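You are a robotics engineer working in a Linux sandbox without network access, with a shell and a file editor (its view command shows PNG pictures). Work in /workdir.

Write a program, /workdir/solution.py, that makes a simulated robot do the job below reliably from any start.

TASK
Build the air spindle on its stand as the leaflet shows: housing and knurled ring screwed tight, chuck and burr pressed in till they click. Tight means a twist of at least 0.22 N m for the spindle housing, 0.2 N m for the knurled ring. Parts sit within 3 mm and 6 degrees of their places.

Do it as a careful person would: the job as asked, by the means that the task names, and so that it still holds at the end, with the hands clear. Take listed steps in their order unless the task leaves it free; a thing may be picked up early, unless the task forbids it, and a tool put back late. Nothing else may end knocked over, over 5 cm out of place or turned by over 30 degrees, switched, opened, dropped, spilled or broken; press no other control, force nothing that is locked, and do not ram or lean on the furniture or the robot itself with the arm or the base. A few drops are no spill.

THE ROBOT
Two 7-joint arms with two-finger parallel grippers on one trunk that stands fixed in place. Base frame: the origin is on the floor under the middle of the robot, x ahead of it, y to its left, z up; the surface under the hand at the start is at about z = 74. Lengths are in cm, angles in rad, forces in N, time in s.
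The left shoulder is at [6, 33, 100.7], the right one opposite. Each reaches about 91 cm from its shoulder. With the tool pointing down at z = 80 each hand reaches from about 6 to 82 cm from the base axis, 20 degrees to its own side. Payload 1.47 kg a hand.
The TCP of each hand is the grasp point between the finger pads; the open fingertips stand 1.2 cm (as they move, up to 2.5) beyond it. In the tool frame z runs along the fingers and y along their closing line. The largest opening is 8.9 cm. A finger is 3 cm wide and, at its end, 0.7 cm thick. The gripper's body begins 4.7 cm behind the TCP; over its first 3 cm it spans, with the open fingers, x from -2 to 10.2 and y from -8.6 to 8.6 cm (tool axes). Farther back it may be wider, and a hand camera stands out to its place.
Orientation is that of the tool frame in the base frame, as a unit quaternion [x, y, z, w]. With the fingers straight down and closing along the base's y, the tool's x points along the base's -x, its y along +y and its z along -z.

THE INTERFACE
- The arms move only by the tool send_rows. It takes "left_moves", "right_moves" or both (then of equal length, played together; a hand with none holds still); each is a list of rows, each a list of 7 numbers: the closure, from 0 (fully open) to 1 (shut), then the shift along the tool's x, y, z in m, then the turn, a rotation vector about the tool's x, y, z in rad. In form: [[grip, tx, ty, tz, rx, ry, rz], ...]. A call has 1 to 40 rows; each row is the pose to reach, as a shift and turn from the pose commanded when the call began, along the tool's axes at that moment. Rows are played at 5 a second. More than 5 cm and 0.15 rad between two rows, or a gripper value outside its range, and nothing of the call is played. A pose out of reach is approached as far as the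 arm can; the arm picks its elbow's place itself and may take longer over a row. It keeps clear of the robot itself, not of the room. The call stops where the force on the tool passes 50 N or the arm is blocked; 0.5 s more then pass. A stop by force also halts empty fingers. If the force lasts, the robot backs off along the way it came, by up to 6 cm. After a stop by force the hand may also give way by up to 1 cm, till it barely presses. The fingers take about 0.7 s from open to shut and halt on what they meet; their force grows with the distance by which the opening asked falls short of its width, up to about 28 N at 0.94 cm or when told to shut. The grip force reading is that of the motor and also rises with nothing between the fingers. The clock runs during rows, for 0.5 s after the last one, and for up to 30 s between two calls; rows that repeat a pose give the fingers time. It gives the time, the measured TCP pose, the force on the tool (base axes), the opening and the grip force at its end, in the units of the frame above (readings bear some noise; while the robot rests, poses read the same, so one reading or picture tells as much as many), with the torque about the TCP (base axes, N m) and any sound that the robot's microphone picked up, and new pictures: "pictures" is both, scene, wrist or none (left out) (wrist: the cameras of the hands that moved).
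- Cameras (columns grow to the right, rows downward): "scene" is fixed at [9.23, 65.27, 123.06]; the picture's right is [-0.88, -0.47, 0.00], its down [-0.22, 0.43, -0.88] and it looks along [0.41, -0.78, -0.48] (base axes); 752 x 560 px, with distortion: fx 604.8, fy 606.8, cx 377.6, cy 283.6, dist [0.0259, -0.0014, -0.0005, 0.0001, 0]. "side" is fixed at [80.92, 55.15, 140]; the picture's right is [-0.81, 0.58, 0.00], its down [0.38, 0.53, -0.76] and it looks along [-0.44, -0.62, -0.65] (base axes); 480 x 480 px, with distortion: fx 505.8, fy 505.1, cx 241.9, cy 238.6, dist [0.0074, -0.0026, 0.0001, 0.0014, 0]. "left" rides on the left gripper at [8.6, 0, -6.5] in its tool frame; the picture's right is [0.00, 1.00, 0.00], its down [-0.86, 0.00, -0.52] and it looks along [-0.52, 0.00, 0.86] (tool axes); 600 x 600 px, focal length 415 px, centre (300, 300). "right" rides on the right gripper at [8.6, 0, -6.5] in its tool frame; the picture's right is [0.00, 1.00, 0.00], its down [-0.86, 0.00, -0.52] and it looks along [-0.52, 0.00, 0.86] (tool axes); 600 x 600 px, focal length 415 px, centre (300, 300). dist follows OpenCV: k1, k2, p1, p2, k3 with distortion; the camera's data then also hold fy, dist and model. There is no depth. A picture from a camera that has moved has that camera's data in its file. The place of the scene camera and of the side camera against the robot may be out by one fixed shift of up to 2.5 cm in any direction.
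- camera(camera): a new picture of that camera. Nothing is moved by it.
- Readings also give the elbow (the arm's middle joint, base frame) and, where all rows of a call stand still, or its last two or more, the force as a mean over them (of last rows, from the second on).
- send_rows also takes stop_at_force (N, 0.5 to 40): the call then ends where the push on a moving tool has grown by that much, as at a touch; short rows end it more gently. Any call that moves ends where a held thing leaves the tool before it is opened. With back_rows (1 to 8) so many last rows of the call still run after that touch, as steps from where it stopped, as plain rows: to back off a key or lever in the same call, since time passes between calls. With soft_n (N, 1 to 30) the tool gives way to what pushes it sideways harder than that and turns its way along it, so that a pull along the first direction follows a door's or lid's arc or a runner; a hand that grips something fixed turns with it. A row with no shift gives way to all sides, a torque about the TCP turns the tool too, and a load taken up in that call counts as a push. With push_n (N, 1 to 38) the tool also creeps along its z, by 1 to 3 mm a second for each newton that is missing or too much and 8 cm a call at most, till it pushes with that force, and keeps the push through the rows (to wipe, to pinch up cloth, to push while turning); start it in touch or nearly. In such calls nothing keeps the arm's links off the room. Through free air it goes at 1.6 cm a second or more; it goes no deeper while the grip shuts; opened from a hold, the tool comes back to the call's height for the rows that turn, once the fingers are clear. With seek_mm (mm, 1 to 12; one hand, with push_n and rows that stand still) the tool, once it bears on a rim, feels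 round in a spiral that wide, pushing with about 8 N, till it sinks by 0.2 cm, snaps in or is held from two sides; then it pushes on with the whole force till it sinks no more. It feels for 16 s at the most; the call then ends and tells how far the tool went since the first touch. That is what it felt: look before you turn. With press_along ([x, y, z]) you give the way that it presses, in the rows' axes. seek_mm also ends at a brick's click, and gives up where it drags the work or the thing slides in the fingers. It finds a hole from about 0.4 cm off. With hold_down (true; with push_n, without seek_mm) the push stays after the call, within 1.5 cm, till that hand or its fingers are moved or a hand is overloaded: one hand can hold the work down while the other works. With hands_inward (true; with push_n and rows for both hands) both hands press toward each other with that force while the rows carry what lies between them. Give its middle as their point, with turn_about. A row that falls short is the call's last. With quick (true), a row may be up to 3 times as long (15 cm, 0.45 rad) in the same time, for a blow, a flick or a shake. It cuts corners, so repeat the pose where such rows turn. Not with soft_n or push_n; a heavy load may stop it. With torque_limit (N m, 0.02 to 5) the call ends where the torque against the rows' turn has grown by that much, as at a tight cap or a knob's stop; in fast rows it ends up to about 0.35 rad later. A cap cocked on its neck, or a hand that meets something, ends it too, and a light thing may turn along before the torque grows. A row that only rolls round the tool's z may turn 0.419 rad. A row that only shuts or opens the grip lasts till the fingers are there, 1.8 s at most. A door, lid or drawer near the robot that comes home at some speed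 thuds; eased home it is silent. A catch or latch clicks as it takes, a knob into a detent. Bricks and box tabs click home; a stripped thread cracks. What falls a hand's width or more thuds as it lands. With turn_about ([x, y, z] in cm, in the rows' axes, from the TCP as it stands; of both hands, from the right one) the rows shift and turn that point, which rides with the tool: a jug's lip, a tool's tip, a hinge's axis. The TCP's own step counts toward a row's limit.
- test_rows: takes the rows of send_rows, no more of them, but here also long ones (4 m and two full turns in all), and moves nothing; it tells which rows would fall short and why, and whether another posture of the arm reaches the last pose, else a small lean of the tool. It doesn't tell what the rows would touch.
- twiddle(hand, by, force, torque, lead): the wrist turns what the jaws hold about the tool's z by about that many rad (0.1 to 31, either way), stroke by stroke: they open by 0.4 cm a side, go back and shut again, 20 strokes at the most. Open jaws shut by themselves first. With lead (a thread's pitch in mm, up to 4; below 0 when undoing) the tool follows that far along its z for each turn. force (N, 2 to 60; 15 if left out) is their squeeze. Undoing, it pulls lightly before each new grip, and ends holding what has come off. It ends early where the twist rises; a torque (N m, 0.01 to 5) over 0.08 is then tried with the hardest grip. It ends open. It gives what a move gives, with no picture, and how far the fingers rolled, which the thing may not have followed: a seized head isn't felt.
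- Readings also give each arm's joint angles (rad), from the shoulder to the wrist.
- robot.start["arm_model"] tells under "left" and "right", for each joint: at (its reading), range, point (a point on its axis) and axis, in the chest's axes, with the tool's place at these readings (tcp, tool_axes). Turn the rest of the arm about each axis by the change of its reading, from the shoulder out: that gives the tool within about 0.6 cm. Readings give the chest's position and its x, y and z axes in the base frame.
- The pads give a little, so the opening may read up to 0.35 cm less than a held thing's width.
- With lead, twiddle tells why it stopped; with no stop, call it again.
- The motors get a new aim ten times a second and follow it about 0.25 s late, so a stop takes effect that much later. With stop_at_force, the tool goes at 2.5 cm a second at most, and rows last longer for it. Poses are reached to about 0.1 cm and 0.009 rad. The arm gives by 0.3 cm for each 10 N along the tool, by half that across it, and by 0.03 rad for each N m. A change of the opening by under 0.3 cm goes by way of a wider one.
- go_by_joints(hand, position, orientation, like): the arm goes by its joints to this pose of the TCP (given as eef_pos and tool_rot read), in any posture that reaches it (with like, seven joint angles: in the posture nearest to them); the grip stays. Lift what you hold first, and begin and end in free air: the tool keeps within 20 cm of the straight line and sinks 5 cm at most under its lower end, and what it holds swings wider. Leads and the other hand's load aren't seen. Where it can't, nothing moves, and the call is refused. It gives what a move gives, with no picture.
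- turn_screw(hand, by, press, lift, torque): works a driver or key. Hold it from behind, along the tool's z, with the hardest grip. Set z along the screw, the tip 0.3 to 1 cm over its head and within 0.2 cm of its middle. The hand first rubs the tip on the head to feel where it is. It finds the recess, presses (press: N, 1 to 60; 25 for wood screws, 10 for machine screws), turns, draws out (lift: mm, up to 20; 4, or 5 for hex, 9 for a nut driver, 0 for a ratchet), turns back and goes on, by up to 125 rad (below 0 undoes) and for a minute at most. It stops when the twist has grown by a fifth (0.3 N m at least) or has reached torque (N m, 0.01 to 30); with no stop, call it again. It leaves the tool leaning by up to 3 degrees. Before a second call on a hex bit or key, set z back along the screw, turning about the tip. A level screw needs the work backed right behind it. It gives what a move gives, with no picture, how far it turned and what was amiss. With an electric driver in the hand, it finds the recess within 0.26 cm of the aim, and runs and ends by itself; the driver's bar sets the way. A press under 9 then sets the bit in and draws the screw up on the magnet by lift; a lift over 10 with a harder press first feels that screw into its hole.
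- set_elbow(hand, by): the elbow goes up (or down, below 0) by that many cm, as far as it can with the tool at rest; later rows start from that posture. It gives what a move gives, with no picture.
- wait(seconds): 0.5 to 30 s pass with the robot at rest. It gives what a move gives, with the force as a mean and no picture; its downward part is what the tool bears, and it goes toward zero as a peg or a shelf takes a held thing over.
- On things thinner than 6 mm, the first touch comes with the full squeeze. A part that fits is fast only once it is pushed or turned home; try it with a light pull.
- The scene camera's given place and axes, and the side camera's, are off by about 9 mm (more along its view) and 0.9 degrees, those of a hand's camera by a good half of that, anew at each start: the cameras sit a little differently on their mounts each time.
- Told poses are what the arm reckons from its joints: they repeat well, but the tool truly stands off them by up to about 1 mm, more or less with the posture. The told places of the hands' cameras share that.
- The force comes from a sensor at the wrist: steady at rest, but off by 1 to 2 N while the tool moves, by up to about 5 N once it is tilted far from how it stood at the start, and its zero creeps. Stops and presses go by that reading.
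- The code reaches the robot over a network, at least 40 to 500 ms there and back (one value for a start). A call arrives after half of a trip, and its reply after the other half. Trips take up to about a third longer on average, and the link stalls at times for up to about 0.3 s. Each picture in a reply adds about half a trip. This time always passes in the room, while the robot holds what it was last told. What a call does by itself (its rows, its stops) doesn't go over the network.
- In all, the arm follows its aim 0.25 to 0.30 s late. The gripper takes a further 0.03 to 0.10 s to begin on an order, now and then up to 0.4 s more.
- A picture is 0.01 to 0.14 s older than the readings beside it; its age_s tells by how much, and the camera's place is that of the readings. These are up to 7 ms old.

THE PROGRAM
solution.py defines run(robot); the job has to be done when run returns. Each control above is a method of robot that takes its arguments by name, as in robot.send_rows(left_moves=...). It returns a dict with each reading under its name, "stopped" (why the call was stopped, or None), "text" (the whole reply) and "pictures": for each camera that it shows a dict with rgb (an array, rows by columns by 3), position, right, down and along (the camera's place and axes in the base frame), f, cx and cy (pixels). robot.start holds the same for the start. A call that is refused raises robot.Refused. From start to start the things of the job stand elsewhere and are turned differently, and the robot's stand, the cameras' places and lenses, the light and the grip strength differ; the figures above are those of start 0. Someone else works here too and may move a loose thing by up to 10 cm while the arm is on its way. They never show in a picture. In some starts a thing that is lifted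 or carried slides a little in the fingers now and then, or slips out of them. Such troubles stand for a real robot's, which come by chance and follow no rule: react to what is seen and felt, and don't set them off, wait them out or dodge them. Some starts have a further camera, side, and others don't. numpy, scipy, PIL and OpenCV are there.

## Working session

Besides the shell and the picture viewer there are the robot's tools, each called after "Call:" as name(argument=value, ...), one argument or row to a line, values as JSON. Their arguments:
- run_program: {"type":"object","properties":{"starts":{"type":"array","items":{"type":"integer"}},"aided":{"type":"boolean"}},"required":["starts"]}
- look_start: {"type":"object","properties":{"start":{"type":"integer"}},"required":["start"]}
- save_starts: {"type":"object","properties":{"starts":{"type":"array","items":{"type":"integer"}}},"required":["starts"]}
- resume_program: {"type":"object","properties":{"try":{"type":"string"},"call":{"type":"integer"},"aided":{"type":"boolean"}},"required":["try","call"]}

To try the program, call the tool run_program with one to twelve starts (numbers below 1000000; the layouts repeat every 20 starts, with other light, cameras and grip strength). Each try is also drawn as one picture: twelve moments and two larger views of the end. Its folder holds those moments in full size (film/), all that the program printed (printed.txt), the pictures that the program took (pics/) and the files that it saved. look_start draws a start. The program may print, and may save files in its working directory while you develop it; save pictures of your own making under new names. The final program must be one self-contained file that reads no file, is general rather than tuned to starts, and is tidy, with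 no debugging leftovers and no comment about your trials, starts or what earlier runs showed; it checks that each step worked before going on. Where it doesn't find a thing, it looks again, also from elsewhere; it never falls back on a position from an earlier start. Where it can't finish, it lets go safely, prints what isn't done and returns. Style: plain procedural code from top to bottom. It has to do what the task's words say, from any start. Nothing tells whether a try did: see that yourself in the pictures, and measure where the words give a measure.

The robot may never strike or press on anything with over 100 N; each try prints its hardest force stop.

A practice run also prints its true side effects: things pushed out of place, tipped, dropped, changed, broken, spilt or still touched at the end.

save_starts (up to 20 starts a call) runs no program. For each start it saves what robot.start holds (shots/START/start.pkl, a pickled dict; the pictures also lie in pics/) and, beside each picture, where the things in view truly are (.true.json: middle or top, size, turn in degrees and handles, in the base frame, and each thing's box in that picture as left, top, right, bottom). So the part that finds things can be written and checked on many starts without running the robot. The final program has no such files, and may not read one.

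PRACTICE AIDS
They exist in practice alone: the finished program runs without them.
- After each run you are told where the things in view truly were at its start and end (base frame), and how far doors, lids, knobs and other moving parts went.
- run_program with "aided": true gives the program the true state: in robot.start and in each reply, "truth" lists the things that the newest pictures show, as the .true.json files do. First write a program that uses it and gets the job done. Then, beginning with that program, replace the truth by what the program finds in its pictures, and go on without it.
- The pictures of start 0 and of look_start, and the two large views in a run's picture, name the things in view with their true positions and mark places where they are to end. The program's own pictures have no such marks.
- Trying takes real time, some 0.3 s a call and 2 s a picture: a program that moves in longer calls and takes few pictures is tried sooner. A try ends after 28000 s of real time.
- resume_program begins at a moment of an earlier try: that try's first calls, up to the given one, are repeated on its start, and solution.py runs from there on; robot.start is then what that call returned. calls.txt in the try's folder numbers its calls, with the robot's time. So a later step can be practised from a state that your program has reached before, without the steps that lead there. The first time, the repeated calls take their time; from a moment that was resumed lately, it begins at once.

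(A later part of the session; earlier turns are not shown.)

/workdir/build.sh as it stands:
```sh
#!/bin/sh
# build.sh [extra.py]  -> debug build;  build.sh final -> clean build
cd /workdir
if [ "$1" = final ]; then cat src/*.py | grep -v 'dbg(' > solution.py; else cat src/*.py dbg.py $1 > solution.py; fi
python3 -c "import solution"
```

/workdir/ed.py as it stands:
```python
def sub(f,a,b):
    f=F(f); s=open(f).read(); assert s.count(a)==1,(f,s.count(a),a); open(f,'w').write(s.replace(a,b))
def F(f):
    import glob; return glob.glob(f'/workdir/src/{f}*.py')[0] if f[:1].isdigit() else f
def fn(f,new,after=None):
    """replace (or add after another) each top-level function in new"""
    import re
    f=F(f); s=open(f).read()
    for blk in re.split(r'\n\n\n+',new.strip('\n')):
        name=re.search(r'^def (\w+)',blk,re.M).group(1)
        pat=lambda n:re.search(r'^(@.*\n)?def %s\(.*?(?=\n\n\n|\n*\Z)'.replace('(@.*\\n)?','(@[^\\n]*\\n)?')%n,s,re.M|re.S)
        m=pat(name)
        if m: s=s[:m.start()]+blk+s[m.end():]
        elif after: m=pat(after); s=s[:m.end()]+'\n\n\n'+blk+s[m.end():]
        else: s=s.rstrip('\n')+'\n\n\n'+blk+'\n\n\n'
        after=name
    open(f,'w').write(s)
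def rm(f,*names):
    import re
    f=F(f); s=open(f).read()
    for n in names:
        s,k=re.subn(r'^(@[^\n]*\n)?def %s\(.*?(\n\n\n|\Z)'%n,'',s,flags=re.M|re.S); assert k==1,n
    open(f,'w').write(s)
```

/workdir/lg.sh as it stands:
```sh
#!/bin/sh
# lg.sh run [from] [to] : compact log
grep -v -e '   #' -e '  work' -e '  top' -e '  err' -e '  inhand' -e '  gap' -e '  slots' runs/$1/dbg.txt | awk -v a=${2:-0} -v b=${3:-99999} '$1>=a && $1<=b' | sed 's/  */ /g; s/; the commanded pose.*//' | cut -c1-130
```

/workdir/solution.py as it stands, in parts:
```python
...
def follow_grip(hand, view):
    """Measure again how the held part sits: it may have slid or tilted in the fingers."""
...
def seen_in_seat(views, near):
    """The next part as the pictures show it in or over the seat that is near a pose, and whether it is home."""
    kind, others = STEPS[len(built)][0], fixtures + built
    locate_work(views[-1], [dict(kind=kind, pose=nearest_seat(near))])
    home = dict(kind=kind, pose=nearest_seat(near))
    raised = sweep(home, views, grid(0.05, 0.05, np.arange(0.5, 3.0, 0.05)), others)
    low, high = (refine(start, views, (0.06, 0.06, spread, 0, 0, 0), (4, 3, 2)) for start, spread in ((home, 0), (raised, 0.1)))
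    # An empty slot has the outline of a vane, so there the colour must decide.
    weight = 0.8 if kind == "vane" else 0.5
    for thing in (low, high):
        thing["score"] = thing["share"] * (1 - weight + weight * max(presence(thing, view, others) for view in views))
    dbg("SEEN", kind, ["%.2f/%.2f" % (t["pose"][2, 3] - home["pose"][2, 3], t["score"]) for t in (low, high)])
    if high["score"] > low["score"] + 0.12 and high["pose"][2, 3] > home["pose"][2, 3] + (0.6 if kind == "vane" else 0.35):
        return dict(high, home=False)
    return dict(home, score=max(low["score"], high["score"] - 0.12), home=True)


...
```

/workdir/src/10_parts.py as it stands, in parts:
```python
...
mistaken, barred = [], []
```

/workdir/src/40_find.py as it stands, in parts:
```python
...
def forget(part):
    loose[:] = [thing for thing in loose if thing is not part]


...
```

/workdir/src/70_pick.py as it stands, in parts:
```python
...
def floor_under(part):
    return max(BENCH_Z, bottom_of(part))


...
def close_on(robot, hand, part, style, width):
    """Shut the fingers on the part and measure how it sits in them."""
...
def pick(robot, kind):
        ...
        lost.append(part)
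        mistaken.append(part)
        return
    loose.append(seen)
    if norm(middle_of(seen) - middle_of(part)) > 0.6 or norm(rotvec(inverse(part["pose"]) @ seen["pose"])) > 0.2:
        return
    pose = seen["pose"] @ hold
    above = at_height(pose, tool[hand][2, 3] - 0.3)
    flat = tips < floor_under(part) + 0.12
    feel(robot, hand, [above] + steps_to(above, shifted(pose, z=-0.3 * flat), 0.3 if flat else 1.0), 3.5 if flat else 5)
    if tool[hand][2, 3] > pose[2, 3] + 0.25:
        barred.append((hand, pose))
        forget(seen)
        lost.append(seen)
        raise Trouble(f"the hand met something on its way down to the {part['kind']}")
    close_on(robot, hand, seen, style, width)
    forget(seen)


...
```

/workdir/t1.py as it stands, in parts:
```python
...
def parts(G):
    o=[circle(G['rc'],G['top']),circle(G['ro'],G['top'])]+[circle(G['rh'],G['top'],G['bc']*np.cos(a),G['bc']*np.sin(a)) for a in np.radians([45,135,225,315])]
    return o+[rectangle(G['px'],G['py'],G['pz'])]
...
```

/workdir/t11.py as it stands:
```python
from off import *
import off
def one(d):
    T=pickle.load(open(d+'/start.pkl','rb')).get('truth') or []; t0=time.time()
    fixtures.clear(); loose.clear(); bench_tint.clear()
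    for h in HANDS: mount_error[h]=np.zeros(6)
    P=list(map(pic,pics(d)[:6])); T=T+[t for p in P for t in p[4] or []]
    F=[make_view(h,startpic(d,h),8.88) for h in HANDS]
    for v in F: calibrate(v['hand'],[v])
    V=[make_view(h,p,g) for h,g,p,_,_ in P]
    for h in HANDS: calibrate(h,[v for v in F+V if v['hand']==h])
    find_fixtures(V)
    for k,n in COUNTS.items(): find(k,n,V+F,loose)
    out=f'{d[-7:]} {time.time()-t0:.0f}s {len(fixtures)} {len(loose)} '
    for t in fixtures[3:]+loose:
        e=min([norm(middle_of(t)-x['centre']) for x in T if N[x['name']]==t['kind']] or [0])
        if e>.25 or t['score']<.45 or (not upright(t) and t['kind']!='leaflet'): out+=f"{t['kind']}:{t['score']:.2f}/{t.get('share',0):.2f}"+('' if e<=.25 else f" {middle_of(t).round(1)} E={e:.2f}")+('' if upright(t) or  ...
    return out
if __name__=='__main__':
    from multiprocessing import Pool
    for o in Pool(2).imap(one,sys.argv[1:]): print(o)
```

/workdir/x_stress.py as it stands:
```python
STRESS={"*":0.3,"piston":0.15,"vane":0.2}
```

```bash
cd /workdir && python3 - <<'E'
from ed import *
sub('70','''        barred.append((hand, pose))
        forget(seen)
''','''        forget(seen)
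''')
sub('70','''    flat = tips < floor_under(part) + 0.12
''','''    flat = tips < floor_under(part) + 0.12
    barred.append((hand, pose))
''')
sub('70','''    close_on(robot, hand, seen, style, width)
    forget(seen)''','''    close_on(robot, hand, seen, style, width)
    barred.pop()
    forget(seen)''')
E
grep twiddle runs/01[23]*/dbg.txt | sed 's/runs.//; s/.dbg.txt//; s/twiddle.*}//; s/F \[.*rolled/r/; s/  */ /g' | cut -c1-130; ./lg.sh 013_start29 0 110 | head -8; grep -h -i 'heard' runs/01[23]*/dbg.txt | grep -o 'heard.*' | cut -c1-60 | sort | uniq -c | sort -rn | head
```

```text
012_start2: 423.0 #228 [55.55, 4.06, 86.25] r: 21.118 | strokes: 7
012_start2: 488.8 #229 [55.57, 4.06, 86.23] r: 3.595 | strokes: 4 | stopped: the twist at the wrist rose to the torque asked for
012_start2: 629.1 #294 [55.51, 4.01, 89.87] r: 10.245 | strokes: 9
012_start2: 691.2 #295 [55.51, 3.96, 89.7] r: 8.186 | strokes: 5 | stopped: the twist at the wrist rose to the torque asked for
012_start4: 595.6 #322 [45.47, -6.01, 85.82] r: 20.42 | strokes: 7
012_start4: 660.1 #323 [45.52, -6.04, 85.78] r: 4.433 | strokes: 4 | stopped: the twist at the wrist rose to the torque asked for
012_start4: 780.9 #378 [45.43, -6.0, 89.55] r: 18.483 | strokes: 8 | stopped: the twist at the wrist rose to the torque asked for
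013_start11: 722.5 #300 [55.55, -6.01, 85.68] r: 20.595 | strokes: 7
013_start11: 786.9 #301 [55.5, -5.96, 85.59] r: 4.206 | strokes: 4 | stopped: the twist at the wrist rose to the torque asked for
013_start11:1005.6 #384 [55.55, -5.97, 89.13] r: 18.588 | strokes: 8 | stopped: the twist at the wrist rose to the torque asked fo
013_start13: 997.3 #336 [45.55, -0.89, 85.81] r: 20.944 | strokes: 7
013_start13:1063.2 #337 [45.57, -0.92, 85.67] r: 4.032 | strokes: 4 | stopped: the twist at the wrist rose to the torque asked for
013_start13:1351.6 #447 [45.56, -0.89, 89.59] r: 18.483 | strokes: 8 | stopped: the twist at the wrist rose to the torque asked fo
013_start16: 946.1 #411 [60.51, -0.97, 86.16] r: 17.279 | strokes: 7
013_start16:1009.6 #412 [60.51, -0.95, 86.1] r: 7.383 | strokes: 5 | stopped: the twist at the wrist rose to the torque asked for
013_start16:1238.7 #503 [60.54, -1.1, 89.59] r: 18.5 | strokes: 8 | stopped: the twist at the wrist rose to the torque asked for
013_start17: 564.7 #259 [45.47, -1.06, 86.37] r: 17.802 | strokes: 7
013_start17: 628.6 #260 [45.45, -1.05, 86.36] r: 7.156 | strokes: 5 | stopped: the twist at the wrist rose to the torque asked for
013_start29: 539.2 #263 [50.42, -0.92, 85.58] r: 17.104 | strokes: 6
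013_start29: 602.7 #264 [50.4, -1.0, 85.68] r: 8.552 | strokes: 5 | stopped: the twist at the wrist rose to the torque asked for
 23.4 SURVEY 7 19 [] ['piston']
 52.2 SEEN piston ['-0.00/0.28', '0.47/0.19']
 52.2 SEEN piston ['-0.00/0.25', '0.49/0.19']
 52.2 SEEN piston ['-0.00/0.27', '0.48/0.27']
 52.2 SEEN piston ['-0.00/0.30', '0.48/0.20']
 63.7 FOUND piston [32.86 22.88 75.74] up 1.00 score 0.76 views 4
 63.7 PLAN piston left top cost 0.4 [32.86 22.88 75.74] roll 96 stretch 21.2 gap 2.3
 67.8 PICK piston left seen [32.97 22.8 74.77] [ 0.11 -0.08 -0. ] up 1.00 score 0.87 share 0.87
      5 heard: thud
      2 heard: snap | stopped in row 2 (right hand): it sank and bea
      1 heard: thud, thud, thud | stopped in row 2 (left hand): it s
      1 heard: thud, thud, thud
      1 heard: thud, thud
      1 heard: snap | stopped in row 11 (right hand): TOUCH
      1 heard: snap | stopped in row 11 (left hand): TOUCH
```

```bash
cd /workdir && python3 - <<'E'
from ed import *
sub('80','''    # An empty slot has the outline of a vane, so there the colour must decide.
    weight = 0.8 if kind == "vane" else 0.5''','''    # An empty slot or bore has the outline of its part, so there the colour must decide.
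    weight = 0.8 if kind in ("vane", "piston") else 0.5''')
E
./build.sh x_stress.py && python3 -m pyflakes solution.py 2>/dev/null | head; timeout 500 python3 t11.py runs/006_start1 runs/006_start15 2>&1 | tail -8 | cut -c1-250
```

```text
_start1 20s 7 20 
start15 16s 7 20 
```

Call:
run_program(
  starts=[20,22,24,26,27,28,30,32,75,36,37,39],
  aided=true,
)

```text
start 20: the program ran to its end; ended at 1131 s after 481 calls; force stops 0; side effects: none; picture: runs/016_start20/film.png
truly, at the start (base frame, cm): float piston middle [45.2, 3.5, 75.0], turned -29.0 degrees; fibre vane middle [33.5, -20.6, 76.7], turned 0.0 degrees; float piston middle [48.7, 7.4, 75.0], turned -120.0 degrees; fibre vane middle [33.5, -24.2, 76.7], turned 0.0 degrees; float piston middle [58.9, 22.2, 75.0], turned 135.0 degrees; fibre vane middle [33.5, -27.8, 76.7], turned 0.0 degrees; float piston middle [71.7, 14.4, 75.0], turned 164.0 degrees; fibre vane middle [33.5, -31.4, 76.7], turned 0.0 degrees; bronze end plate middle [46.1, -21.2, 75.4], turned -127.0 degrees; red end plate middle [27.3, 5.9, 74.5], turned 21.0 degrees; ball bearing middle [35.1, 2.1, 74.4], turned -96.0 degrees; ball bearing middle [57.5, -6.4, 74.4], turned 163.0 degrees; slotted rotor middle [33.2, -7.7, 75.7], turned -21.0 degrees; motor liner middle [28.3, 28.0, 76.3], turned -96.0 degrees; spindle nose middle [47.8, -34.7, 77.3], turned 33.0 degrees; rubber bellows middle [38.8, -41.3, 75.2], turned 72.0 degrees
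truly, at the end (base frame, cm): float piston middle [46.8, -4.7, 79.0], turned -14.0 degrees; fibre vane middle [46.8, -6.2, 83.1], turned -10.0 degrees; float piston middle [44.2, -7.3, 79.0], turned -129.0 degrees; fibre vane middle [45.2, -7.2, 83.1], turned 75.0 degrees; float piston middle [44.2, -4.7, 79.0], turned 119.0 degrees; fibre vane middle [45.7, -4.8, 83.1], turned 79.0 degrees; float piston middle [46.8, -7.3, 79.0], turned 103.0 degrees; fibre vane middle [44.4, -5.7, 83.1], turned -13.0 degrees; bronze end plate middle [45.5, -6.0, 79.7], turned -114.0 degrees; red end plate middle [45.5, -6.0, 85.6], turned 58.0 degrees; ball bearing middle [45.5, -5.9, 80.7], turned -112.0 degrees; ball bearing middle [45.5, -6.0, 86.1], turned 165.0 degrees; slotted rotor middle [45.5, -6.0, 84.0], turned 78.0 degrees; motor liner middle [45.5, -6.0, 83.1], turned -143.0 degrees; spindle nose middle [45.5, -6.0, 90.4], turned 64.0 degrees; rubber bellows middle [45.5, -6.0, 89.0], turned 116.0 degrees
Setback at the vane: stopped in row 8 (right hand): the held thing left the tool; the commanded pose is now the measured one
Setback at the vane: the fingers did not close on the vane
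Setback at the vane: the fingers did not close on the vane
Setback at the vane: the fingers did not close on the vane
Setback at the vane: the fingers did not close on the vane
Setback at the vane: test drop
Setback at the red plate: test drop
Setback at the chuck: test drop
The spindle is built.

start 22: the program ran to its end; ended at 1159 s after 410 calls; force stops 0; side effects: none; picture: runs/016_start22/film.png
truly, at the start (base frame, cm): float piston middle [56.9, 42.1, 75.0], turned 152.0 degrees; fibre vane middle [43.5, -10.6, 76.7], turned 0.0 degrees; float piston middle [58.7, 0.4, 76.2], turned -91.0 degrees; fibre vane middle [43.5, -14.2, 76.7], turned 0.0 degrees; float piston middle [45.6, 13.2, 75.0], turned -176.0 degrees; fibre vane middle [43.5, -17.8, 76.7], turned 0.0 degrees; float piston middle [50.0, 21.8, 75.0], turned -18.0 degrees; fibre vane middle [43.5, -21.4, 76.7], turned 0.0 degrees; bronze end plate middle [47.4, 1.3, 75.4], turned 68.0 degrees; red end plate middle [67.9, -0.7, 74.5], turned -30.0 degrees; ball bearing middle [69.6, 40.3, 74.4], turned 57.0 degrees; ball bearing middle [50.0, 32.2, 74.4], turned 78.0 degrees; slotted rotor middle [54.6, 15.0, 75.7], turned -180.0 degrees; motor liner middle [59.8, 17.1, 76.3], turned -132.0 degrees; spindle nose middle [40.4, 6.2, 77.3], turned 9.0 degrees; rubber bellows middle [50.7, -15.8, 75.2], turned 128.0 degrees
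truly, at the end (base frame, cm): float piston middle [54.2, 2.7, 79.0], turned 102.0 degrees; fibre vane middle [55.6, 5.3, 83.1], turned -94.0 degrees; fibre vane middle [55.4, 2.7, 83.1], turned -92.0 degrees; float piston middle [54.2, 5.3, 79.0], turned -170.0 degrees; fibre vane middle [56.8, 3.9, 83.1], turned -5.0 degrees; float piston middle [56.8, 5.3, 79.0], turned -19.0 degrees; fibre vane middle [54.3, 4.1, 83.1], turned -3.0 degrees; bronze end plate middle [55.5, 4.0, 79.7], turned 68.0 degrees; red end plate middle [55.5, 4.0, 85.6], turned -15.0 degrees; ball bearing middle [55.5, 4.0, 86.1], turned 25.0 degrees; ball bearing middle [55.5, 4.0, 80.7], turned 43.0 degrees; slotted rotor middle [55.5, 4.1, 84.0], turned -95.0 degrees; motor liner middle [55.5, 4.0, 83.1], turned -146.0 degrees; spindle nose middle [55.5, 4.0, 90.4], turned 12.0 degrees; rubber bellows middle [55.4, 4.0, 89.0], turned 149.0 degrees; spindle housing middle [55.5, 4.0, 82.9], turned 179.0 degrees
Setback at the bellows: test drop
Setback at the ring: test drop
Setback at the burr: test drop
Setback at the burr: the burr is not home
The spindle is built.

start 24: the program ran to its end; ended at 1709 s after 572 calls; force stops 0; side effects: none; picture: runs/016_start24/film.png
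truly, at the start (base frame, cm): float piston middle [45.4, 26.2, 75.0], turned 112.0 degrees; fibre vane middle [33.5, -20.6, 76.7], turned 0.0 degrees; float piston middle [24.5, 21.3, 75.0], turned 113.0 degrees; fibre vane middle [33.5, -24.2, 76.7], turned 0.0 degrees; float piston middle [31.2, 1.1, 75.0], turned -171.0 degrees; fibre vane middle [33.5, -27.8, 76.7], turned 0.0 degrees; float piston middle [31.2, 24.3, 75.0], turned 15.0 degrees; fibre vane middle [33.5, -31.4, 76.7], turned 0.0 degrees; bronze end plate middle [47.0, 6.8, 75.4], turned -18.0 degrees; red end plate middle [42.1, -23.4, 74.5], turned 48.0 degrees; ball bearing middle [55.1, 1.5, 74.4], turned -172.0 degrees; ball bearing middle [39.2, 18.5, 74.4], turned -168.0 degrees; slotted rotor middle [56.3, -5.2, 77.7], turned -138.0 degrees; motor liner middle [56.7, 10.9, 76.3], turned -10.0 degrees; spindle nose middle [23.9, -21.2, 77.3], turned -23.0 degrees; rubber bellows middle [51.5, -45.7, 75.2], turned 117.0 degrees
truly, at the end (base frame, cm): float piston middle [46.8, -7.3, 79.0], turned 82.0 degrees; fibre vane middle [46.9, -6.2, 83.1], turned -6.0 degrees; fibre vane middle [45.4, -7.2, 83.1], turned 82.0 degrees; float piston middle [44.2, -7.3, 79.0], turned -171.0 degrees; fibre vane middle [45.8, -4.8, 83.1], turned -99.0 degrees; float piston middle [44.2, -4.7, 79.0], turned 0.0 degrees; fibre vane middle [44.4, -5.8, 83.1], turned -9.0 degrees; bronze end plate middle [45.5, -6.0, 79.7], turned 57.0 degrees; red end plate middle [45.5, -6.0, 85.6], turned 62.0 degrees; ball bearing middle [45.5, -6.0, 86.1], turned 92.0 degrees; ball bearing middle [45.5, -6.0, 80.7], turned 166.0 degrees; slotted rotor middle [45.5, -6.0, 84.0], turned -99.0 degrees; motor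 liner middle [45.5, -6.0, 83.1], turned -25.0 degrees; spindle nose middle [45.5, -6.0, 90.4], turned -11.0 degrees; rubber bellows middle [45.5, -6.0, 89.0], turned 159.0 degrees; spindle housing middle [45.5, -6.0, 82.9], turned -80.0 degrees
Setback at the bronze plate: test drop
Setback at the bearing: test drop
Setback at the bearing: test drop
Setback at the burr: test drop
Setback at the burr: the burr is not seen in its place
Setback at the burr: the fingers did not close on the burr
Setback at the burr: stopped in row 4 (right hand): the held thing left the tool; the commanded pose is now the measured one
Setback at the burr: stopped in row 4 (right hand): the held thing left the tool; the commanded pose is now the measured one
Setback at the burr: the fingers did not close on the burr
Setback at the burr: the fingers did not close on the burr
Setback at the burr: stopped in row 3 (left hand): the held thing left the tool; the commanded pose is now the measured one
Setback at the burr: no hand can get at the burr
Setback at the burr: stopped in row 4 (left hand): the arm was blocked; the commanded pose is now the measured one
Not built in: burr

start 26: the program ran to its end; ended at 1192 s after 476 calls; force stops 0; side effects: none; picture: runs/016_start26/film.png
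truly, at the start (base frame, cm): float piston middle [38.2, 1.8, 75.0], turned -162.0 degrees; fibre vane middle [38.5, -15.6, 76.7], turned 0.0 degrees; float piston middle [54.2, 17.1, 75.0], turned 164.0 degrees; fibre vane middle [38.5, -19.2, 76.7], turned 0.0 degrees; float piston middle [58.2, -7.4, 75.0], turned 142.0 degrees; fibre vane middle [38.5, -22.8, 76.7], turned 0.0 degrees; float piston middle [43.8, 6.5, 75.0], turned -161.0 degrees; fibre vane middle [38.5, -26.4, 76.7], turned 0.0 degrees; bronze end plate middle [61.2, 8.4, 75.4], turned -141.0 degrees; red end plate middle [36.5, -4.5, 74.5], turned -67.0 degrees; ball bearing middle [41.9, 33.7, 74.4], turned 49.0 degrees; ball bearing middle [28.4, 11.1, 74.4], turned -48.0 degrees; slotted rotor middle [32.9, -21.5, 77.7], turned -64.0 degrees; motor liner middle [61.9, 27.0, 76.3], turned 16.0 degrees; spindle nose middle [54.3, -30.0, 77.3], turned 152.0 degrees; rubber bellows middle [46.4, -10.6, 75.2], turned -65.0 degrees
truly, at the end (base frame, cm): float piston middle [51.8, 0.3, 79.0], turned -130.0 degrees; fibre vane middle [50.3, -2.2, 83.1], turned -95.0 degrees; fibre vane middle [51.9, -1.2, 83.1], turned -10.0 degrees; float piston middle [51.8, -2.2, 79.0], turned 157.0 degrees; fibre vane middle [50.7, 0.2, 83.1], turned -98.0 degrees; fibre vane middle [49.4, -0.8, 83.1], turned -7.0 degrees; bronze end plate middle [50.5, -1.0, 79.7], turned -146.0 degrees; red end plate middle [50.5, -1.0, 85.6], turned -84.0 degrees; ball bearing middle [50.5, -1.0, 86.1], turned -39.0 degrees; slotted rotor middle [50.5, -1.0, 84.0], turned -8.0 degrees; motor liner middle [50.5, -1.0, 83.1], turned -20.0 degrees; spindle nose middle [50.5, -1.0, 90.4], turned 173.0 degrees; rubber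 bellows middle [50.5, -0.9, 89.0], turned -60.0 degrees; spindle housing middle [50.5, -1.0, 82.9], turned -86.0 degrees; knurled ring middle [50.5, -1.0, 87.8], turned -170.0 degrees; burr chuck middle [50.5, -1.0, 94.2], turned 29.0 degrees
Setback at the bronze plate: test drop
Setback at the bearing: test drop
Setback at the liner: test drop
Setback at the red plate: test drop
Setback at the housing: test drop
Setback at the bellows: test drop
Setback at the chuck: test drop
Setback at the burr: the burr is not seen in its place
The spindle is built.

start 27: the program ran to its end; ended at 1234 s after 507 calls; force stops 1, the hardest at 50 N; side effects: none; picture: runs/016_start27/film.png
truly, at the start (base frame, cm): float piston middle [56.4, 3.1, 75.0], turned -166.0 degrees; fibre vane middle [38.5, -20.6, 76.7], turned 0.0 degrees; float piston middle [57.8, 11.0, 75.0], turned -130.0 degrees; fibre vane middle [38.5, -24.2, 76.7], turned 0.0 degrees; float piston middle [60.7, 18.2, 75.0], turned -131.0 degrees; fibre vane middle [38.5, -27.8, 76.7], turned 0.0 degrees; float piston middle [31.5, -7.3, 75.0], turned -51.0 degrees; fibre vane middle [38.5, -31.4, 76.7], turned 0.0 degrees; bronze end plate middle [39.7, -3.4, 75.4], turned -5.0 degrees; red end plate middle [65.8, -24.5, 74.5], turned -90.0 degrees; ball bearing middle [37.8, -12.7, 74.4], turned -95.0 degrees; ball bearing middle [58.1, 29.6, 74.4], turned -47.0 degrees; slotted rotor middle [43.3, -26.4, 77.7], turned -99.0 degrees; motor liner middle [32.7, 29.1, 76.3], turned -154.0 degrees; spindle nose middle [51.8, 4.3, 77.3], turned 107.0 degrees; rubber bellows middle [32.2, -23.3, 75.2], turned -107.0 degrees
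truly, at the end (base frame, cm): float piston middle [49.2, -4.7, 79.0], turned -148.0 degrees; fibre vane middle [50.9, -4.8, 83.1], turned 72.0 degrees; float piston middle [51.7, -4.7, 79.0], turned -129.0 degrees; fibre vane middle [51.8, -6.4, 83.1], turned 160.0 degrees; float piston middle [49.2, -7.3, 79.0], turned -155.0 degrees; fibre vane middle [50.1, -7.3, 83.1], turned 70.0 degrees; float piston middle [51.8, -7.3, 79.0], turned -96.0 degrees; fibre vane middle [49.4, -5.6, 83.1], turned -20.0 degrees; bronze end plate middle [50.5, -6.0, 79.7], turned 8.0 degrees; red end plate middle [50.5, -6.0, 85.6], turned -82.0 degrees; ball bearing middle [50.5, -6.0, 80.7], turned -108.0 degrees; ball bearing middle [50.5, -6.0, 86.1], turned -77.0 degrees; slotted rotor middle [50.5, -6.0, 84.0], turned -109.0 degrees; motor liner middle [50.5, -6.0, 83.1], turned -99.0 degrees; spindle nose middle [50.5, -6.0, 90.4], turned 65.0 degrees; rubber bellows middle [50.5, -6.0, 89.0], turned -116.0 degrees
Setback at the bronze plate: the bronze plate has slid down in the fingers
Setback at the bronze plate: stopped in row 1 (right hand): the held thing left the tool; the commanded pose is now the measured one
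Setback at the bronze plate: stopped in row 3 (left hand): the force on the tool passed its limit at 50 N (the readings are from after the stop); the commanded pose is now the measured one
Setback at the bronze plate: stopped in row 8 (left hand): the held thing left the tool; the commanded pose is now the measured one
Setback at the rotor: test drop
Setback at the liner: test drop
Setback at the vane: test drop
Setback at the vane: test drop
Setback at the red plate: test drop
Setback at the nose: stopped in row 9 (left hand): the held thing left the tool; the commanded pose is now the measured one
Setback at the burr: the burr is not home
Setback at the burr: the burr is not home
The spindle is built.

start 28: the program ran to its end; ended at 1274 s after 478 calls; force stops 0; side effects: none; picture: runs/016_start28/film.png
truly, at the start (base frame, cm): float piston middle [52.2, 31.2, 75.0], turned -24.0 degrees; fibre vane middle [43.5, -20.6, 76.7], turned 0.0 degrees; float piston middle [40.2, -9.2, 75.0], turned 98.0 degrees; fibre vane middle [43.5, -24.2, 76.7], turned 0.0 degrees; float piston middle [53.3, -2.6, 76.2], turned 125.0 degrees; fibre vane middle [43.5, -27.8, 76.7], turned 0.0 degrees; float piston middle [37.5, 0.0, 75.0], turned -58.0 degrees; fibre vane middle [43.5, -31.4, 76.7], turned 0.0 degrees; bronze end plate middle [66.5, -2.9, 75.4], turned -4.0 degrees; red end plate middle [44.0, -2.7, 74.5], turned -125.0 degrees; ball bearing middle [57.7, 7.7, 74.4], turned 116.0 degrees; ball bearing middle [55.6, 26.3, 74.4], turned 102.0 degrees; slotted rotor middle [62.4, -12.5, 77.7], turned -95.0 degrees; motor liner middle [38.5, 15.1, 76.3], turned 101.0 degrees; spindle nose middle [58.4, -47.0, 77.3], turned -126.0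 degrees; rubber bellows middle [47.3, -42.0, 75.2], turned 7.0 degrees
truly, at the end (base frame, cm): float piston middle [54.2, -4.7, 79.0], turned -55.0 degrees; fibre vane middle [56.9, -6.4, 83.1], turned 167.0 degrees; float piston middle [56.8, -7.3, 79.0], turned 70.0 degrees; fibre vane middle [55.2, -7.1, 83.1], turned 74.0 degrees; float piston middle [54.2, -7.3, 79.0], turned -180.0 degrees; fibre vane middle [55.9, -4.8, 83.1], turned -106.0 degrees; float piston middle [56.8, -4.7, 79.0], turned -32.0 degrees; fibre vane middle [54.3, -5.6, 83.1], turned -17.0 degrees; bronze end plate middle [55.5, -6.0, 79.7], turned 11.0 degrees; red end plate middle [55.5, -6.0, 85.6], turned -125.0 degrees; ball bearing middle [55.5, -6.0, 86.1], turned -53.0 degrees; ball bearing middle [55.5, -6.0, 80.7], turned 56.0 degrees; slotted rotor middle [55.5, -6.0, 84.0], turned -106.0 degrees; motor liner middle [55.5, -6.0, 83.1], turned -71.0 degrees; spindle nose middle [55.5, -6.0, 90.4], turned -97.0 degrees; rubber bellows middle [55.5, -6.0, 89.0], turned 34.0 degrees
Setback at the piston: test drop
Setback at the bronze plate: test drop
Setback at the liner: test drop
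Setback at the bearing: test drop
Setback at the housing: test drop
Setback at the bellows: test drop
Setback at the ring: test drop
Setback at the chuck: test drop
The spindle is built.

start 30: the program ran to its end; ended at 1475 s after 496 calls; force stops 0; side effects: none; picture: runs/016_start30/film.png
truly, at the start (base frame, cm): float piston middle [32.3, 38.7, 75.0], turned 11.0 degrees; fibre vane middle [33.5, -10.6, 76.7], turned 0.0 degrees; float piston middle [47.7, 9.2, 76.2], turned -161.0 degrees; fibre vane middle [33.5, -14.2, 76.7], turned 0.0 degrees; float piston middle [47.9, 21.8, 75.0], turned -21.0 degrees; fibre vane middle [33.5, -17.8, 76.7], turned 0.0 degrees; float piston middle [47.5, 13.5, 75.0], turned -23.0 degrees; fibre vane middle [33.5, -21.4, 76.7], turned 0.0 degrees; bronze end plate middle [26.3, 26.0, 75.4], turned -19.0 degrees; red end plate middle [57.8, 14.8, 74.5], turned 111.0 degrees; ball bearing middle [49.9, -12.8, 74.4], turned -99.0 degrees; ball bearing middle [29.3, -2.2, 74.4], turned -96.0 degrees; slotted rotor middle [36.1, -34.8, 77.7], turned -128.0 degrees; motor liner middle [52.6, -4.3, 76.3], turned -159.0 degrees; spindle nose middle [50.5, -19.2, 77.3], turned -88.0 degrees; rubber bellows middle [63.7, -13.9, 75.2], turned -86.0 degrees
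truly, at the end (base frame, cm): float piston middle [46.7, 5.3, 79.0], turned -10.0 degrees; fibre vane middle [45.6, 5.3, 83.1], turned -88.0 degrees; float piston middle [44.3, 5.3, 79.0], turned -146.0 degrees; fibre vane middle [45.5, 2.8, 83.1], turned 90.0 degrees; float piston middle [46.8, 2.7, 79.0], turned 145.0 degrees; fibre vane middle [44.3, 4.1, 83.1], turned -2.0 degrees; float piston middle [44.3, 2.8, 79.0], turned -56.0 degrees; fibre vane middle [51.5, -13.0, 74.5], turned -175.0 degrees; bronze end plate middle [45.5, 4.0, 79.7], turned -50.0 degrees; red end plate middle [57.8, 14.8, 74.5], turned 111.0 degrees; ball bearing middle [49.9, -12.8, 74.4], turned -99.0 degrees; ball bearing middle [45.5, 4.0, 80.7], turned -112.0 degrees; slotted rotor middle [45.5, 4.0, 84.0], turned -91.0 degrees; motor liner middle [45.5, 4.0, 83.1], turned -144.0 degrees; spindle nose middle [50.5, -19.2, 77.3], turned -88.0 degrees; rubber bellows middle [63.7, -13.9, 75.2], turned -86.0 degrees
Setback at the piston: test drop
Setback at the bearing: the fingers did not close on the bearing
Setback at the vane: test drop
Setback at the vane: no hand can get at the vane
Setback at the vane: the vane is nowhere to be seen
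Setback at the vane: the vane is nowhere to be seen
Setback at the vane: the vane is nowhere to be seen
Setback at the vane: the vane is nowhere to be seen
Setback at the vane: the vane is nowhere to be seen
Setback at the vane: the vane is nowhere to be seen
Setback at the vane: the vane is nowhere to be seen
Setback at the vane: the vane is nowhere to be seen
Setback at the vane: the vane is nowhere to be seen
Not built in: vane, red plate, bearing, housing, nose, bellows, ring, chuck, burr

start 32: the program ran to its end; ended at 1762 s after 709 calls; force stops 0; side effects: none; picture: runs/016_start32/film.png
truly, at the start (base frame, cm): float piston middle [39.7, 25.2, 75.0], turned -29.0 degrees; fibre vane middle [33.5, -20.6, 76.7], turned 0.0 degrees; float piston middle [25.1, 10.7, 75.0], turned 32.0 degrees; fibre vane middle [33.5, -24.2, 76.7], turned 0.0 degrees; float piston middle [53.9, 29.7, 75.0], turned 179.0 degrees; fibre vane middle [33.5, -27.8, 76.7], turned 0.0 degrees; float piston middle [26.4, 17.8, 75.0], turned -95.0 degrees; fibre vane middle [33.5, -31.4, 76.7], turned 0.0 degrees; bronze end plate middle [58.9, 4.1, 75.4], turned 101.0 degrees; red end plate middle [42.7, 7.2, 74.5], turned 164.0 degrees; ball bearing middle [26.2, -4.3, 74.4], turned -159.0 degrees; ball bearing middle [47.1, -19.6, 74.4], turned -142.0 degrees; slotted rotor middle [49.8, 2.9, 77.7], turned -178.0 degrees; motor liner middle [34.0, -0.3, 76.3], turned 108.0 degrees; spindle nose middle [34.6, -39.9, 77.3], turned -143.0 degrees; rubber bellows middle [27.5, -14.5, 75.2], turned 153.0 degrees
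truly, at the end (base frame, cm): float piston middle [46.8, -4.7, 79.0], turned -59.0 degrees; fibre vane middle [46.7, -6.2, 83.1], turned -11.0 degrees; float piston middle [44.2, -4.7, 79.0], turned 61.0 degrees; fibre vane middle [45.3, -7.1, 83.1], turned 77.0 degrees; float piston middle [46.8, -7.3, 79.0], turned 133.0 degrees; fibre vane middle [44.4, -5.7, 83.1], turned -14.0 degrees; float piston middle [44.2, -7.3, 79.0], turned -142.0 degrees; fibre vane middle [45.8, -4.8, 83.1], turned 78.0 degrees; bronze end plate middle [45.5, -6.0, 79.7], turned 85.0 degrees; red end plate middle [45.5, -6.0, 85.6], turned 43.0 degrees; ball bearing middle [45.5, -6.0, 80.7], turned 165.0 degrees; ball bearing middle [45.6, -5.9, 86.1], turned -111.0 degrees; slotted rotor middle [45.6, -5.9, 84.0], turned 166.0 degrees; motor liner middle [45.5, -6.0, 83.1], turned 91.0 degrees; spindle nose middle [34.6, -39.9, 77.3], turned -143.0 degrees; rubber bellows middle [27.5, -14.5, 75.2], turned 153.0 degrees
Setback at the piston: the housing is nowhere to be seen
Setback at the bronze plate: test drop
Setback at the bronze plate: the hand met something on its way down to the bronze plate
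Setback at the vane: test drop
Setback at the vane: the vane is not seen in its place
Setback at the red plate: test drop
Setback at the housing: the housing is nowhere to be seen
Setback at the housing: the housing is nowhere to be seen
Setback at the housing: the housing is nowhere to be seen
Setback at the housing: the housing is nowhere to be seen
Setback at the housing: the housing is nowhere to be seen
Setback at the housing: the housing is nowhere to be seen
Setback at the housing: the housing is nowhere to be seen
Setback at the housing: the housing is nowhere to be seen
Setback at the housing: the housing is nowhere to be seen
Setback at the housing: the housing is nowhere to be seen
Not built in: housing, nose, bellows, ring, chuck, burr

start 75: the program ran to its end; ended at 1706 s after 773 calls; force stops 0; side effects: none; picture: runs/016_start75/film.png
truly, at the start (base frame, cm): float piston middle [57.6, 24.2, 75.0], turned -131.0 degrees; fibre vane middle [53.5, -20.6, 76.7], turned 0.0 degrees; float piston middle [60.0, -16.1, 75.0], turned 56.0 degrees; fibre vane middle [53.5, -24.2, 76.7], turned 0.0 degrees; float piston middle [76.1, 7.9, 75.0], turned -27.0 degrees; fibre vane middle [53.5, -27.8, 76.7], turned 0.0 degrees; float piston middle [79.8, 5.9, 75.0], turned 18.0 degrees; fibre vane middle [53.5, -31.4, 76.7], turned 0.0 degrees; bronze end plate middle [77.0, -5.1, 75.4], turned -168.0 degrees; red end plate middle [51.9, -41.2, 74.5], turned -165.0 degrees; ball bearing middle [61.1, 5.1, 74.4], turned -46.0 degrees; ball bearing middle [74.0, 13.3, 74.4], turned -92.0 degrees; slotted rotor middle [62.3, -22.0, 77.7], turned 131.0 degrees; motor liner middle [51.6, 1.9, 76.3], turned 150.0 degrees; spindle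 nose middle [81.3, -30.3, 77.3], turned 33.0 degrees; rubber bellows middle [72.7, -33.7, 75.2], turned 151.0 degrees
truly, at the end (base frame, cm): float piston middle [64.2, -7.3, 79.0], turned 13.0 degrees; fibre vane middle [65.9, -4.6, 83.1], turned -109.0 degrees; float piston middle [66.8, -7.3, 79.0], turned 35.0 degrees; fibre vane middle [65.1, -7.1, 83.1], turned 70.0 degrees; float piston middle [64.2, -4.7, 79.0], turned -78.0 degrees; fibre vane middle [66.6, -6.3, 83.1], turned -16.0 degrees; float piston middle [66.8, -4.7, 79.0], turned 80.0 degrees; fibre vane middle [64.4, -5.5, 83.1], turned -20.0 degrees; bronze end plate middle [65.5, -6.0, 79.7], turned -153.0 degrees; red end plate middle [65.5, -6.0, 85.6], turned -131.0 degrees; ball bearing middle [65.5, -5.9, 80.7], turned -43.0 degrees; ball bearing middle [65.5, -5.9, 86.1], turned -124.0 degrees; slotted rotor middle [65.5, -5.9, 84.0], turned 161.0 degrees; motor liner middle [65.5, -5.9, 83.1], turned 151.0 degrees; spindle nose middle [65.6, -6.0, 90.4], turned 71.0 degrees; rubber bellows middle [65.5, -6.0, 89.0], turned 173.0 degrees
Setback at the piston: test drop
Setback at the piston: the fingers did not close on the piston
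Setback at the bronze plate: test drop
Setback at the vane: test drop
Setback at the red plate: test drop
Setback at the ring: test drop
Setback at the burr: test drop
Not built in: burr

start 36: the program ran to its end; ended at 2055 s after 726 calls; force stops 0; side effects: none; picture: runs/016_start36/film.png
truly, at the start (base frame, cm): float piston middle [53.4, 34.2, 75.0], turned 123.0 degrees; fibre vane middle [48.5, -15.6, 76.7], turned 0.0 degrees; float piston middle [82.9, 20.9, 75.0], turned -52.0 degrees; fibre vane middle [48.5, -19.2, 76.7], turned 0.0 degrees; float piston middle [57.6, -9.8, 75.0], turned -9.0 degrees; fibre vane middle [48.5, -22.8, 76.7], turned 0.0 degrees; float piston middle [54.4, 7.1, 75.0], turned 41.0 degrees; fibre vane middle [48.5, -26.4, 76.7], turned 0.0 degrees; bronze end plate middle [44.8, 1.6, 75.4], turned -49.0 degrees; red end plate middle [59.7, -18.1, 74.5], turned 157.0 degrees; ball bearing middle [70.5, 25.2, 74.4], turned -22.0 degrees; ball bearing middle [68.5, 32.8, 74.4], turned -62.0 degrees; slotted rotor middle [70.7, -32.7, 77.7], turned 164.0 degrees; motor liner middle [58.8, 13.2, 76.3], turned 12.0 degrees; spindle nose middle [50.3, -34.7, 77.3], turned 174.0 degrees; rubber bellows middle [54.9, -26.6, 75.2], turned -110.0 degrees
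truly, at the end (base frame, cm): float piston middle [61.7, 0.3, 79.0], turned 105.0 degrees; fibre vane middle [61.7, -1.3, 83.1], turned -17.0 degrees; float piston middle [61.8, -2.2, 79.0], turned -141.0 degrees; fibre vane middle [60.2, -2.1, 83.1], turned 72.0 degrees; float piston middle [59.2, 0.3, 79.0], turned -98.0 degrees; fibre vane middle [60.9, 0.1, 83.1], turned -107.0 degrees; float piston middle [59.2, -2.2, 79.0], turned 11.0 degrees; fibre vane middle [59.5, -0.6, 83.1], turned -18.0 degrees; bronze end plate middle [60.5, -1.0, 79.7], turned -48.0 degrees; red end plate middle [60.5, -1.0, 85.6], turned 170.0 degrees; ball bearing middle [60.5, -1.0, 86.1], turned -40.0 degrees; ball bearing middle [60.5, -1.0, 80.7], turned -136.0 degrees; slotted rotor middle [60.6, -1.0, 84.0], turned -107.0 degrees; motor liner middle [60.5, -1.0, 83.1], turned 12.0 degrees; spindle nose middle [60.5, -1.0, 90.4], turned -158.0 degrees; rubber bellows middle [60.6, -1.0, 89.0], turned -85.0 degrees
Setback at the piston: test drop
Setback at the bearing: test drop
Setback at the rotor: test drop
Setback at the vane: test drop
Setback at the red plate: test drop
Setback at the bearing: test drop
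Setback at the housing: test drop
Setback at the burr: the burr is not home
Setback at the burr: the fingers did not close on the burr
Setback at the burr: the fingers did not close on the burr
Setback at the burr: the fingers did not close on the burr
Setback at the burr: the fingers did not close on the burr
Setback at the burr: the fingers did not close on the burr
Setback at the burr: the fingers did not close on the burr
Setback at the burr: the fingers did not close on the burr
Setback at the burr: the fingers did not close on the burr
Setback at the burr: the fingers did not close on the burr
Not built in: burr

start 37: the program ran to its end; ended at 1408 s after 565 calls; force stops 0; side effects: none; picture: runs/016_start37/film.png
truly, at the start (base frame, cm): float piston middle [48.6, 35.5, 75.0], turned 142.0 degrees; fibre vane middle [33.5, -15.6, 76.7], turned 0.0 degrees; float piston middle [33.8, 4.3, 75.0], turned -126.0 degrees; fibre vane middle [33.5, -19.2, 76.7], turned 0.0 degrees; float piston middle [32.9, -1.1, 75.0], turned 6.0 degrees; fibre vane middle [33.5, -22.8, 76.7], turned 0.0 degrees; float piston middle [26.7, -0.6, 75.0], turned 38.0 degrees; fibre vane middle [33.5, -26.4, 76.7], turned 0.0 degrees; bronze end plate middle [40.0, 6.6, 75.4], turned 49.0 degrees; red end plate middle [57.8, 3.9, 74.5], turned -3.0 degrees; ball bearing middle [51.7, 31.3, 74.4], turned -88.0 degrees; ball bearing middle [27.1, 17.6, 74.4], turned 154.0 degrees; slotted rotor middle [44.6, -9.0, 77.7], turned -44.0 degrees; motor liner middle [37.9, 39.0, 76.3], turned -56.0 degrees; spindle nose middle [58.1, -30.6, 77.3], turned -145.0 degrees; rubber bellows middle [26.2, -19.8, 75.2], turned 92.0 degrees
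truly, at the end (base frame, cm): float piston middle [46.8, 0.3, 79.0], turned 112.0 degrees; fibre vane middle [45.7, 0.1, 83.1], turned 82.0 degrees; float piston middle [44.3, 0.3, 79.0], turned -11.0 degrees; fibre vane middle [47.0, -1.2, 83.1], turned -6.0 degrees; float piston middle [44.2, -2.3, 79.0], turned -32.0 degrees; fibre vane middle [45.4, -2.3, 83.1], turned 85.0 degrees; float piston middle [46.8, -2.3, 79.0], turned -8.0 degrees; fibre vane middle [44.1, -0.9, 83.1], turned -4.0 degrees; bronze end plate middle [45.5, -1.0, 79.7], turned 160.0 degrees; red end plate middle [45.5, -1.0, 85.6], turned -3.0 degrees; ball bearing middle [45.5, -1.1, 86.1], turned -135.0 degrees; ball bearing middle [45.5, -1.1, 80.7], turned 133.0 degrees; slotted rotor middle [45.5, -1.1, 84.0], turned -97.0 degrees; motor liner middle [45.5, -1.0, 83.1], turned -114.0 degrees; spindle nose middle [45.5, -1.0, 90.4], turned -110.0 degrees; rubber bellows middle [45.5, -1.0, 89.0], turned 90.0 degrees
Setback at the piston: test drop
Setback at the piston: test drop
Setback at the bronze plate: test drop
Setback at the bronze plate: stopped in row 6 (left hand): the arm was blocked (forearm on something outside); the commanded pose is now the measured one
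Setback at the bronze plate: stopped in row 4 (left hand): the arm was blocked (forearm on something outside); the commanded pose is now the measured one
Setback at the rotor: test drop
Setback at the vane: stopped in row 22 (right hand): the held thing left the tool; the commanded pose is now the measured one
Setback at the bearing: test drop
Setback at the housing: stopped in row 13 (left hand): the held thing left the tool; the commanded pose is now the measured one
Setback at the chuck: test drop
Setback at the burr: test drop
The spindle is built.

start 39: the program ran to its end; ended at 1380 s after 635 calls; force stops 0; side effects: none; picture: runs/016_start39/film.png
truly, at the start (base frame, cm): float piston middle [44.4, 22.6, 75.0], turned -148.0 degrees; fibre vane middle [33.5, -20.6, 76.7], turned 0.0 degrees; float piston middle [55.8, -3.6, 75.0], turned 71.0 degrees; fibre vane middle [33.5, -24.2, 76.7], turned 0.0 degrees; float piston middle [60.0, 8.8, 74.4], turned -48.0 degrees; fibre vane middle [33.5, -27.8, 76.7], turned 0.0 degrees; float piston middle [64.9, 20.8, 75.0], turned 5.0 degrees; fibre vane middle [33.5, -31.4, 76.7], turned 0.0 degrees; bronze end plate middle [32.9, -8.9, 75.4], turned 161.0 degrees; red end plate middle [36.3, -43.7, 74.5], turned 109.0 degrees; ball bearing middle [43.7, 28.4, 74.4], turned 149.0 degrees; ball bearing middle [58.3, 6.3, 74.4], turned -136.0 degrees; slotted rotor middle [48.8, -27.1, 77.7], turned -118.0 degrees; motor liner middle [51.6, 19.4, 76.3], turned 32.0 degrees; spindle nose middle [43.4, -19.1, 77.3], turned -18.0 degrees; rubber bellows middle [58.0, -13.7, 75.2], turned -55.0 degrees
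truly, at the end (base frame, cm): float piston middle [44.2, -4.7, 79.0], turned -97.0 degrees; fibre vane middle [45.7, -4.8, 83.1], turned 80.0 degrees; float piston middle [46.8, -7.3, 79.0], turned 56.0 degrees; fibre vane middle [46.9, -6.2, 83.1], turned 170.0 degrees; float piston middle [46.8, -4.7, 79.0], turned 14.0 degrees; fibre vane middle [45.3, -7.1, 83.1], turned 80.0 degrees; float piston middle [44.2, -7.3, 79.0], turned 101.0 degrees; fibre vane middle [44.3, -5.8, 83.1], turned -12.0 degrees; bronze end plate middle [45.5, -6.0, 79.7], turned 146.0 degrees; red end plate middle [45.5, -6.0, 85.6], turned 169.0 degrees; ball bearing middle [45.5, -6.0, 86.1], turned 79.0 degrees; ball bearing middle [45.5, -6.0, 80.7], turned -165.0 degrees; slotted rotor middle [45.5, -6.0, 84.0], turned -100.0 degrees; motor liner middle [45.5, -6.0, 83.1], turned 9.0 degrees; spindle nose middle [45.5, -6.0, 90.4], turned -19.0 degrees; rubber bellows middle [45.5, -6.0, 89.0], turned -48.0 degrees
Setback at the piston: test drop
Setback at the piston: stopped in row 16 (left hand): the held thing left the tool; the commanded pose is now the measured one
Setback at the piston: test drop
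Setback at the piston: stopped in row 9 (left hand): the held thing left the tool; the commanded pose is now the measured one
Setback at the bearing: test drop
Setback at the liner: test drop
Setback at the vane: test drop
Setback at the vane: test drop
Setback at the vane: stopped in row 16 (right hand): the held thing left the tool; the commanded pose is now the measured one
Setback at the vane: stopped in row 10 (right hand): the held thing left the tool; the commanded pose is now the measured one
Setback at the vane: stopped in row 14 (right hand): the held thing left the tool; the commanded pose is now the measured one
Setback at the bearing: test drop
Setback at the chuck: test drop
Setback at the chuck: stopped in row 20 (right hand): the held thing left the tool; the commanded pose is now the measured one
The spindle is built.
```

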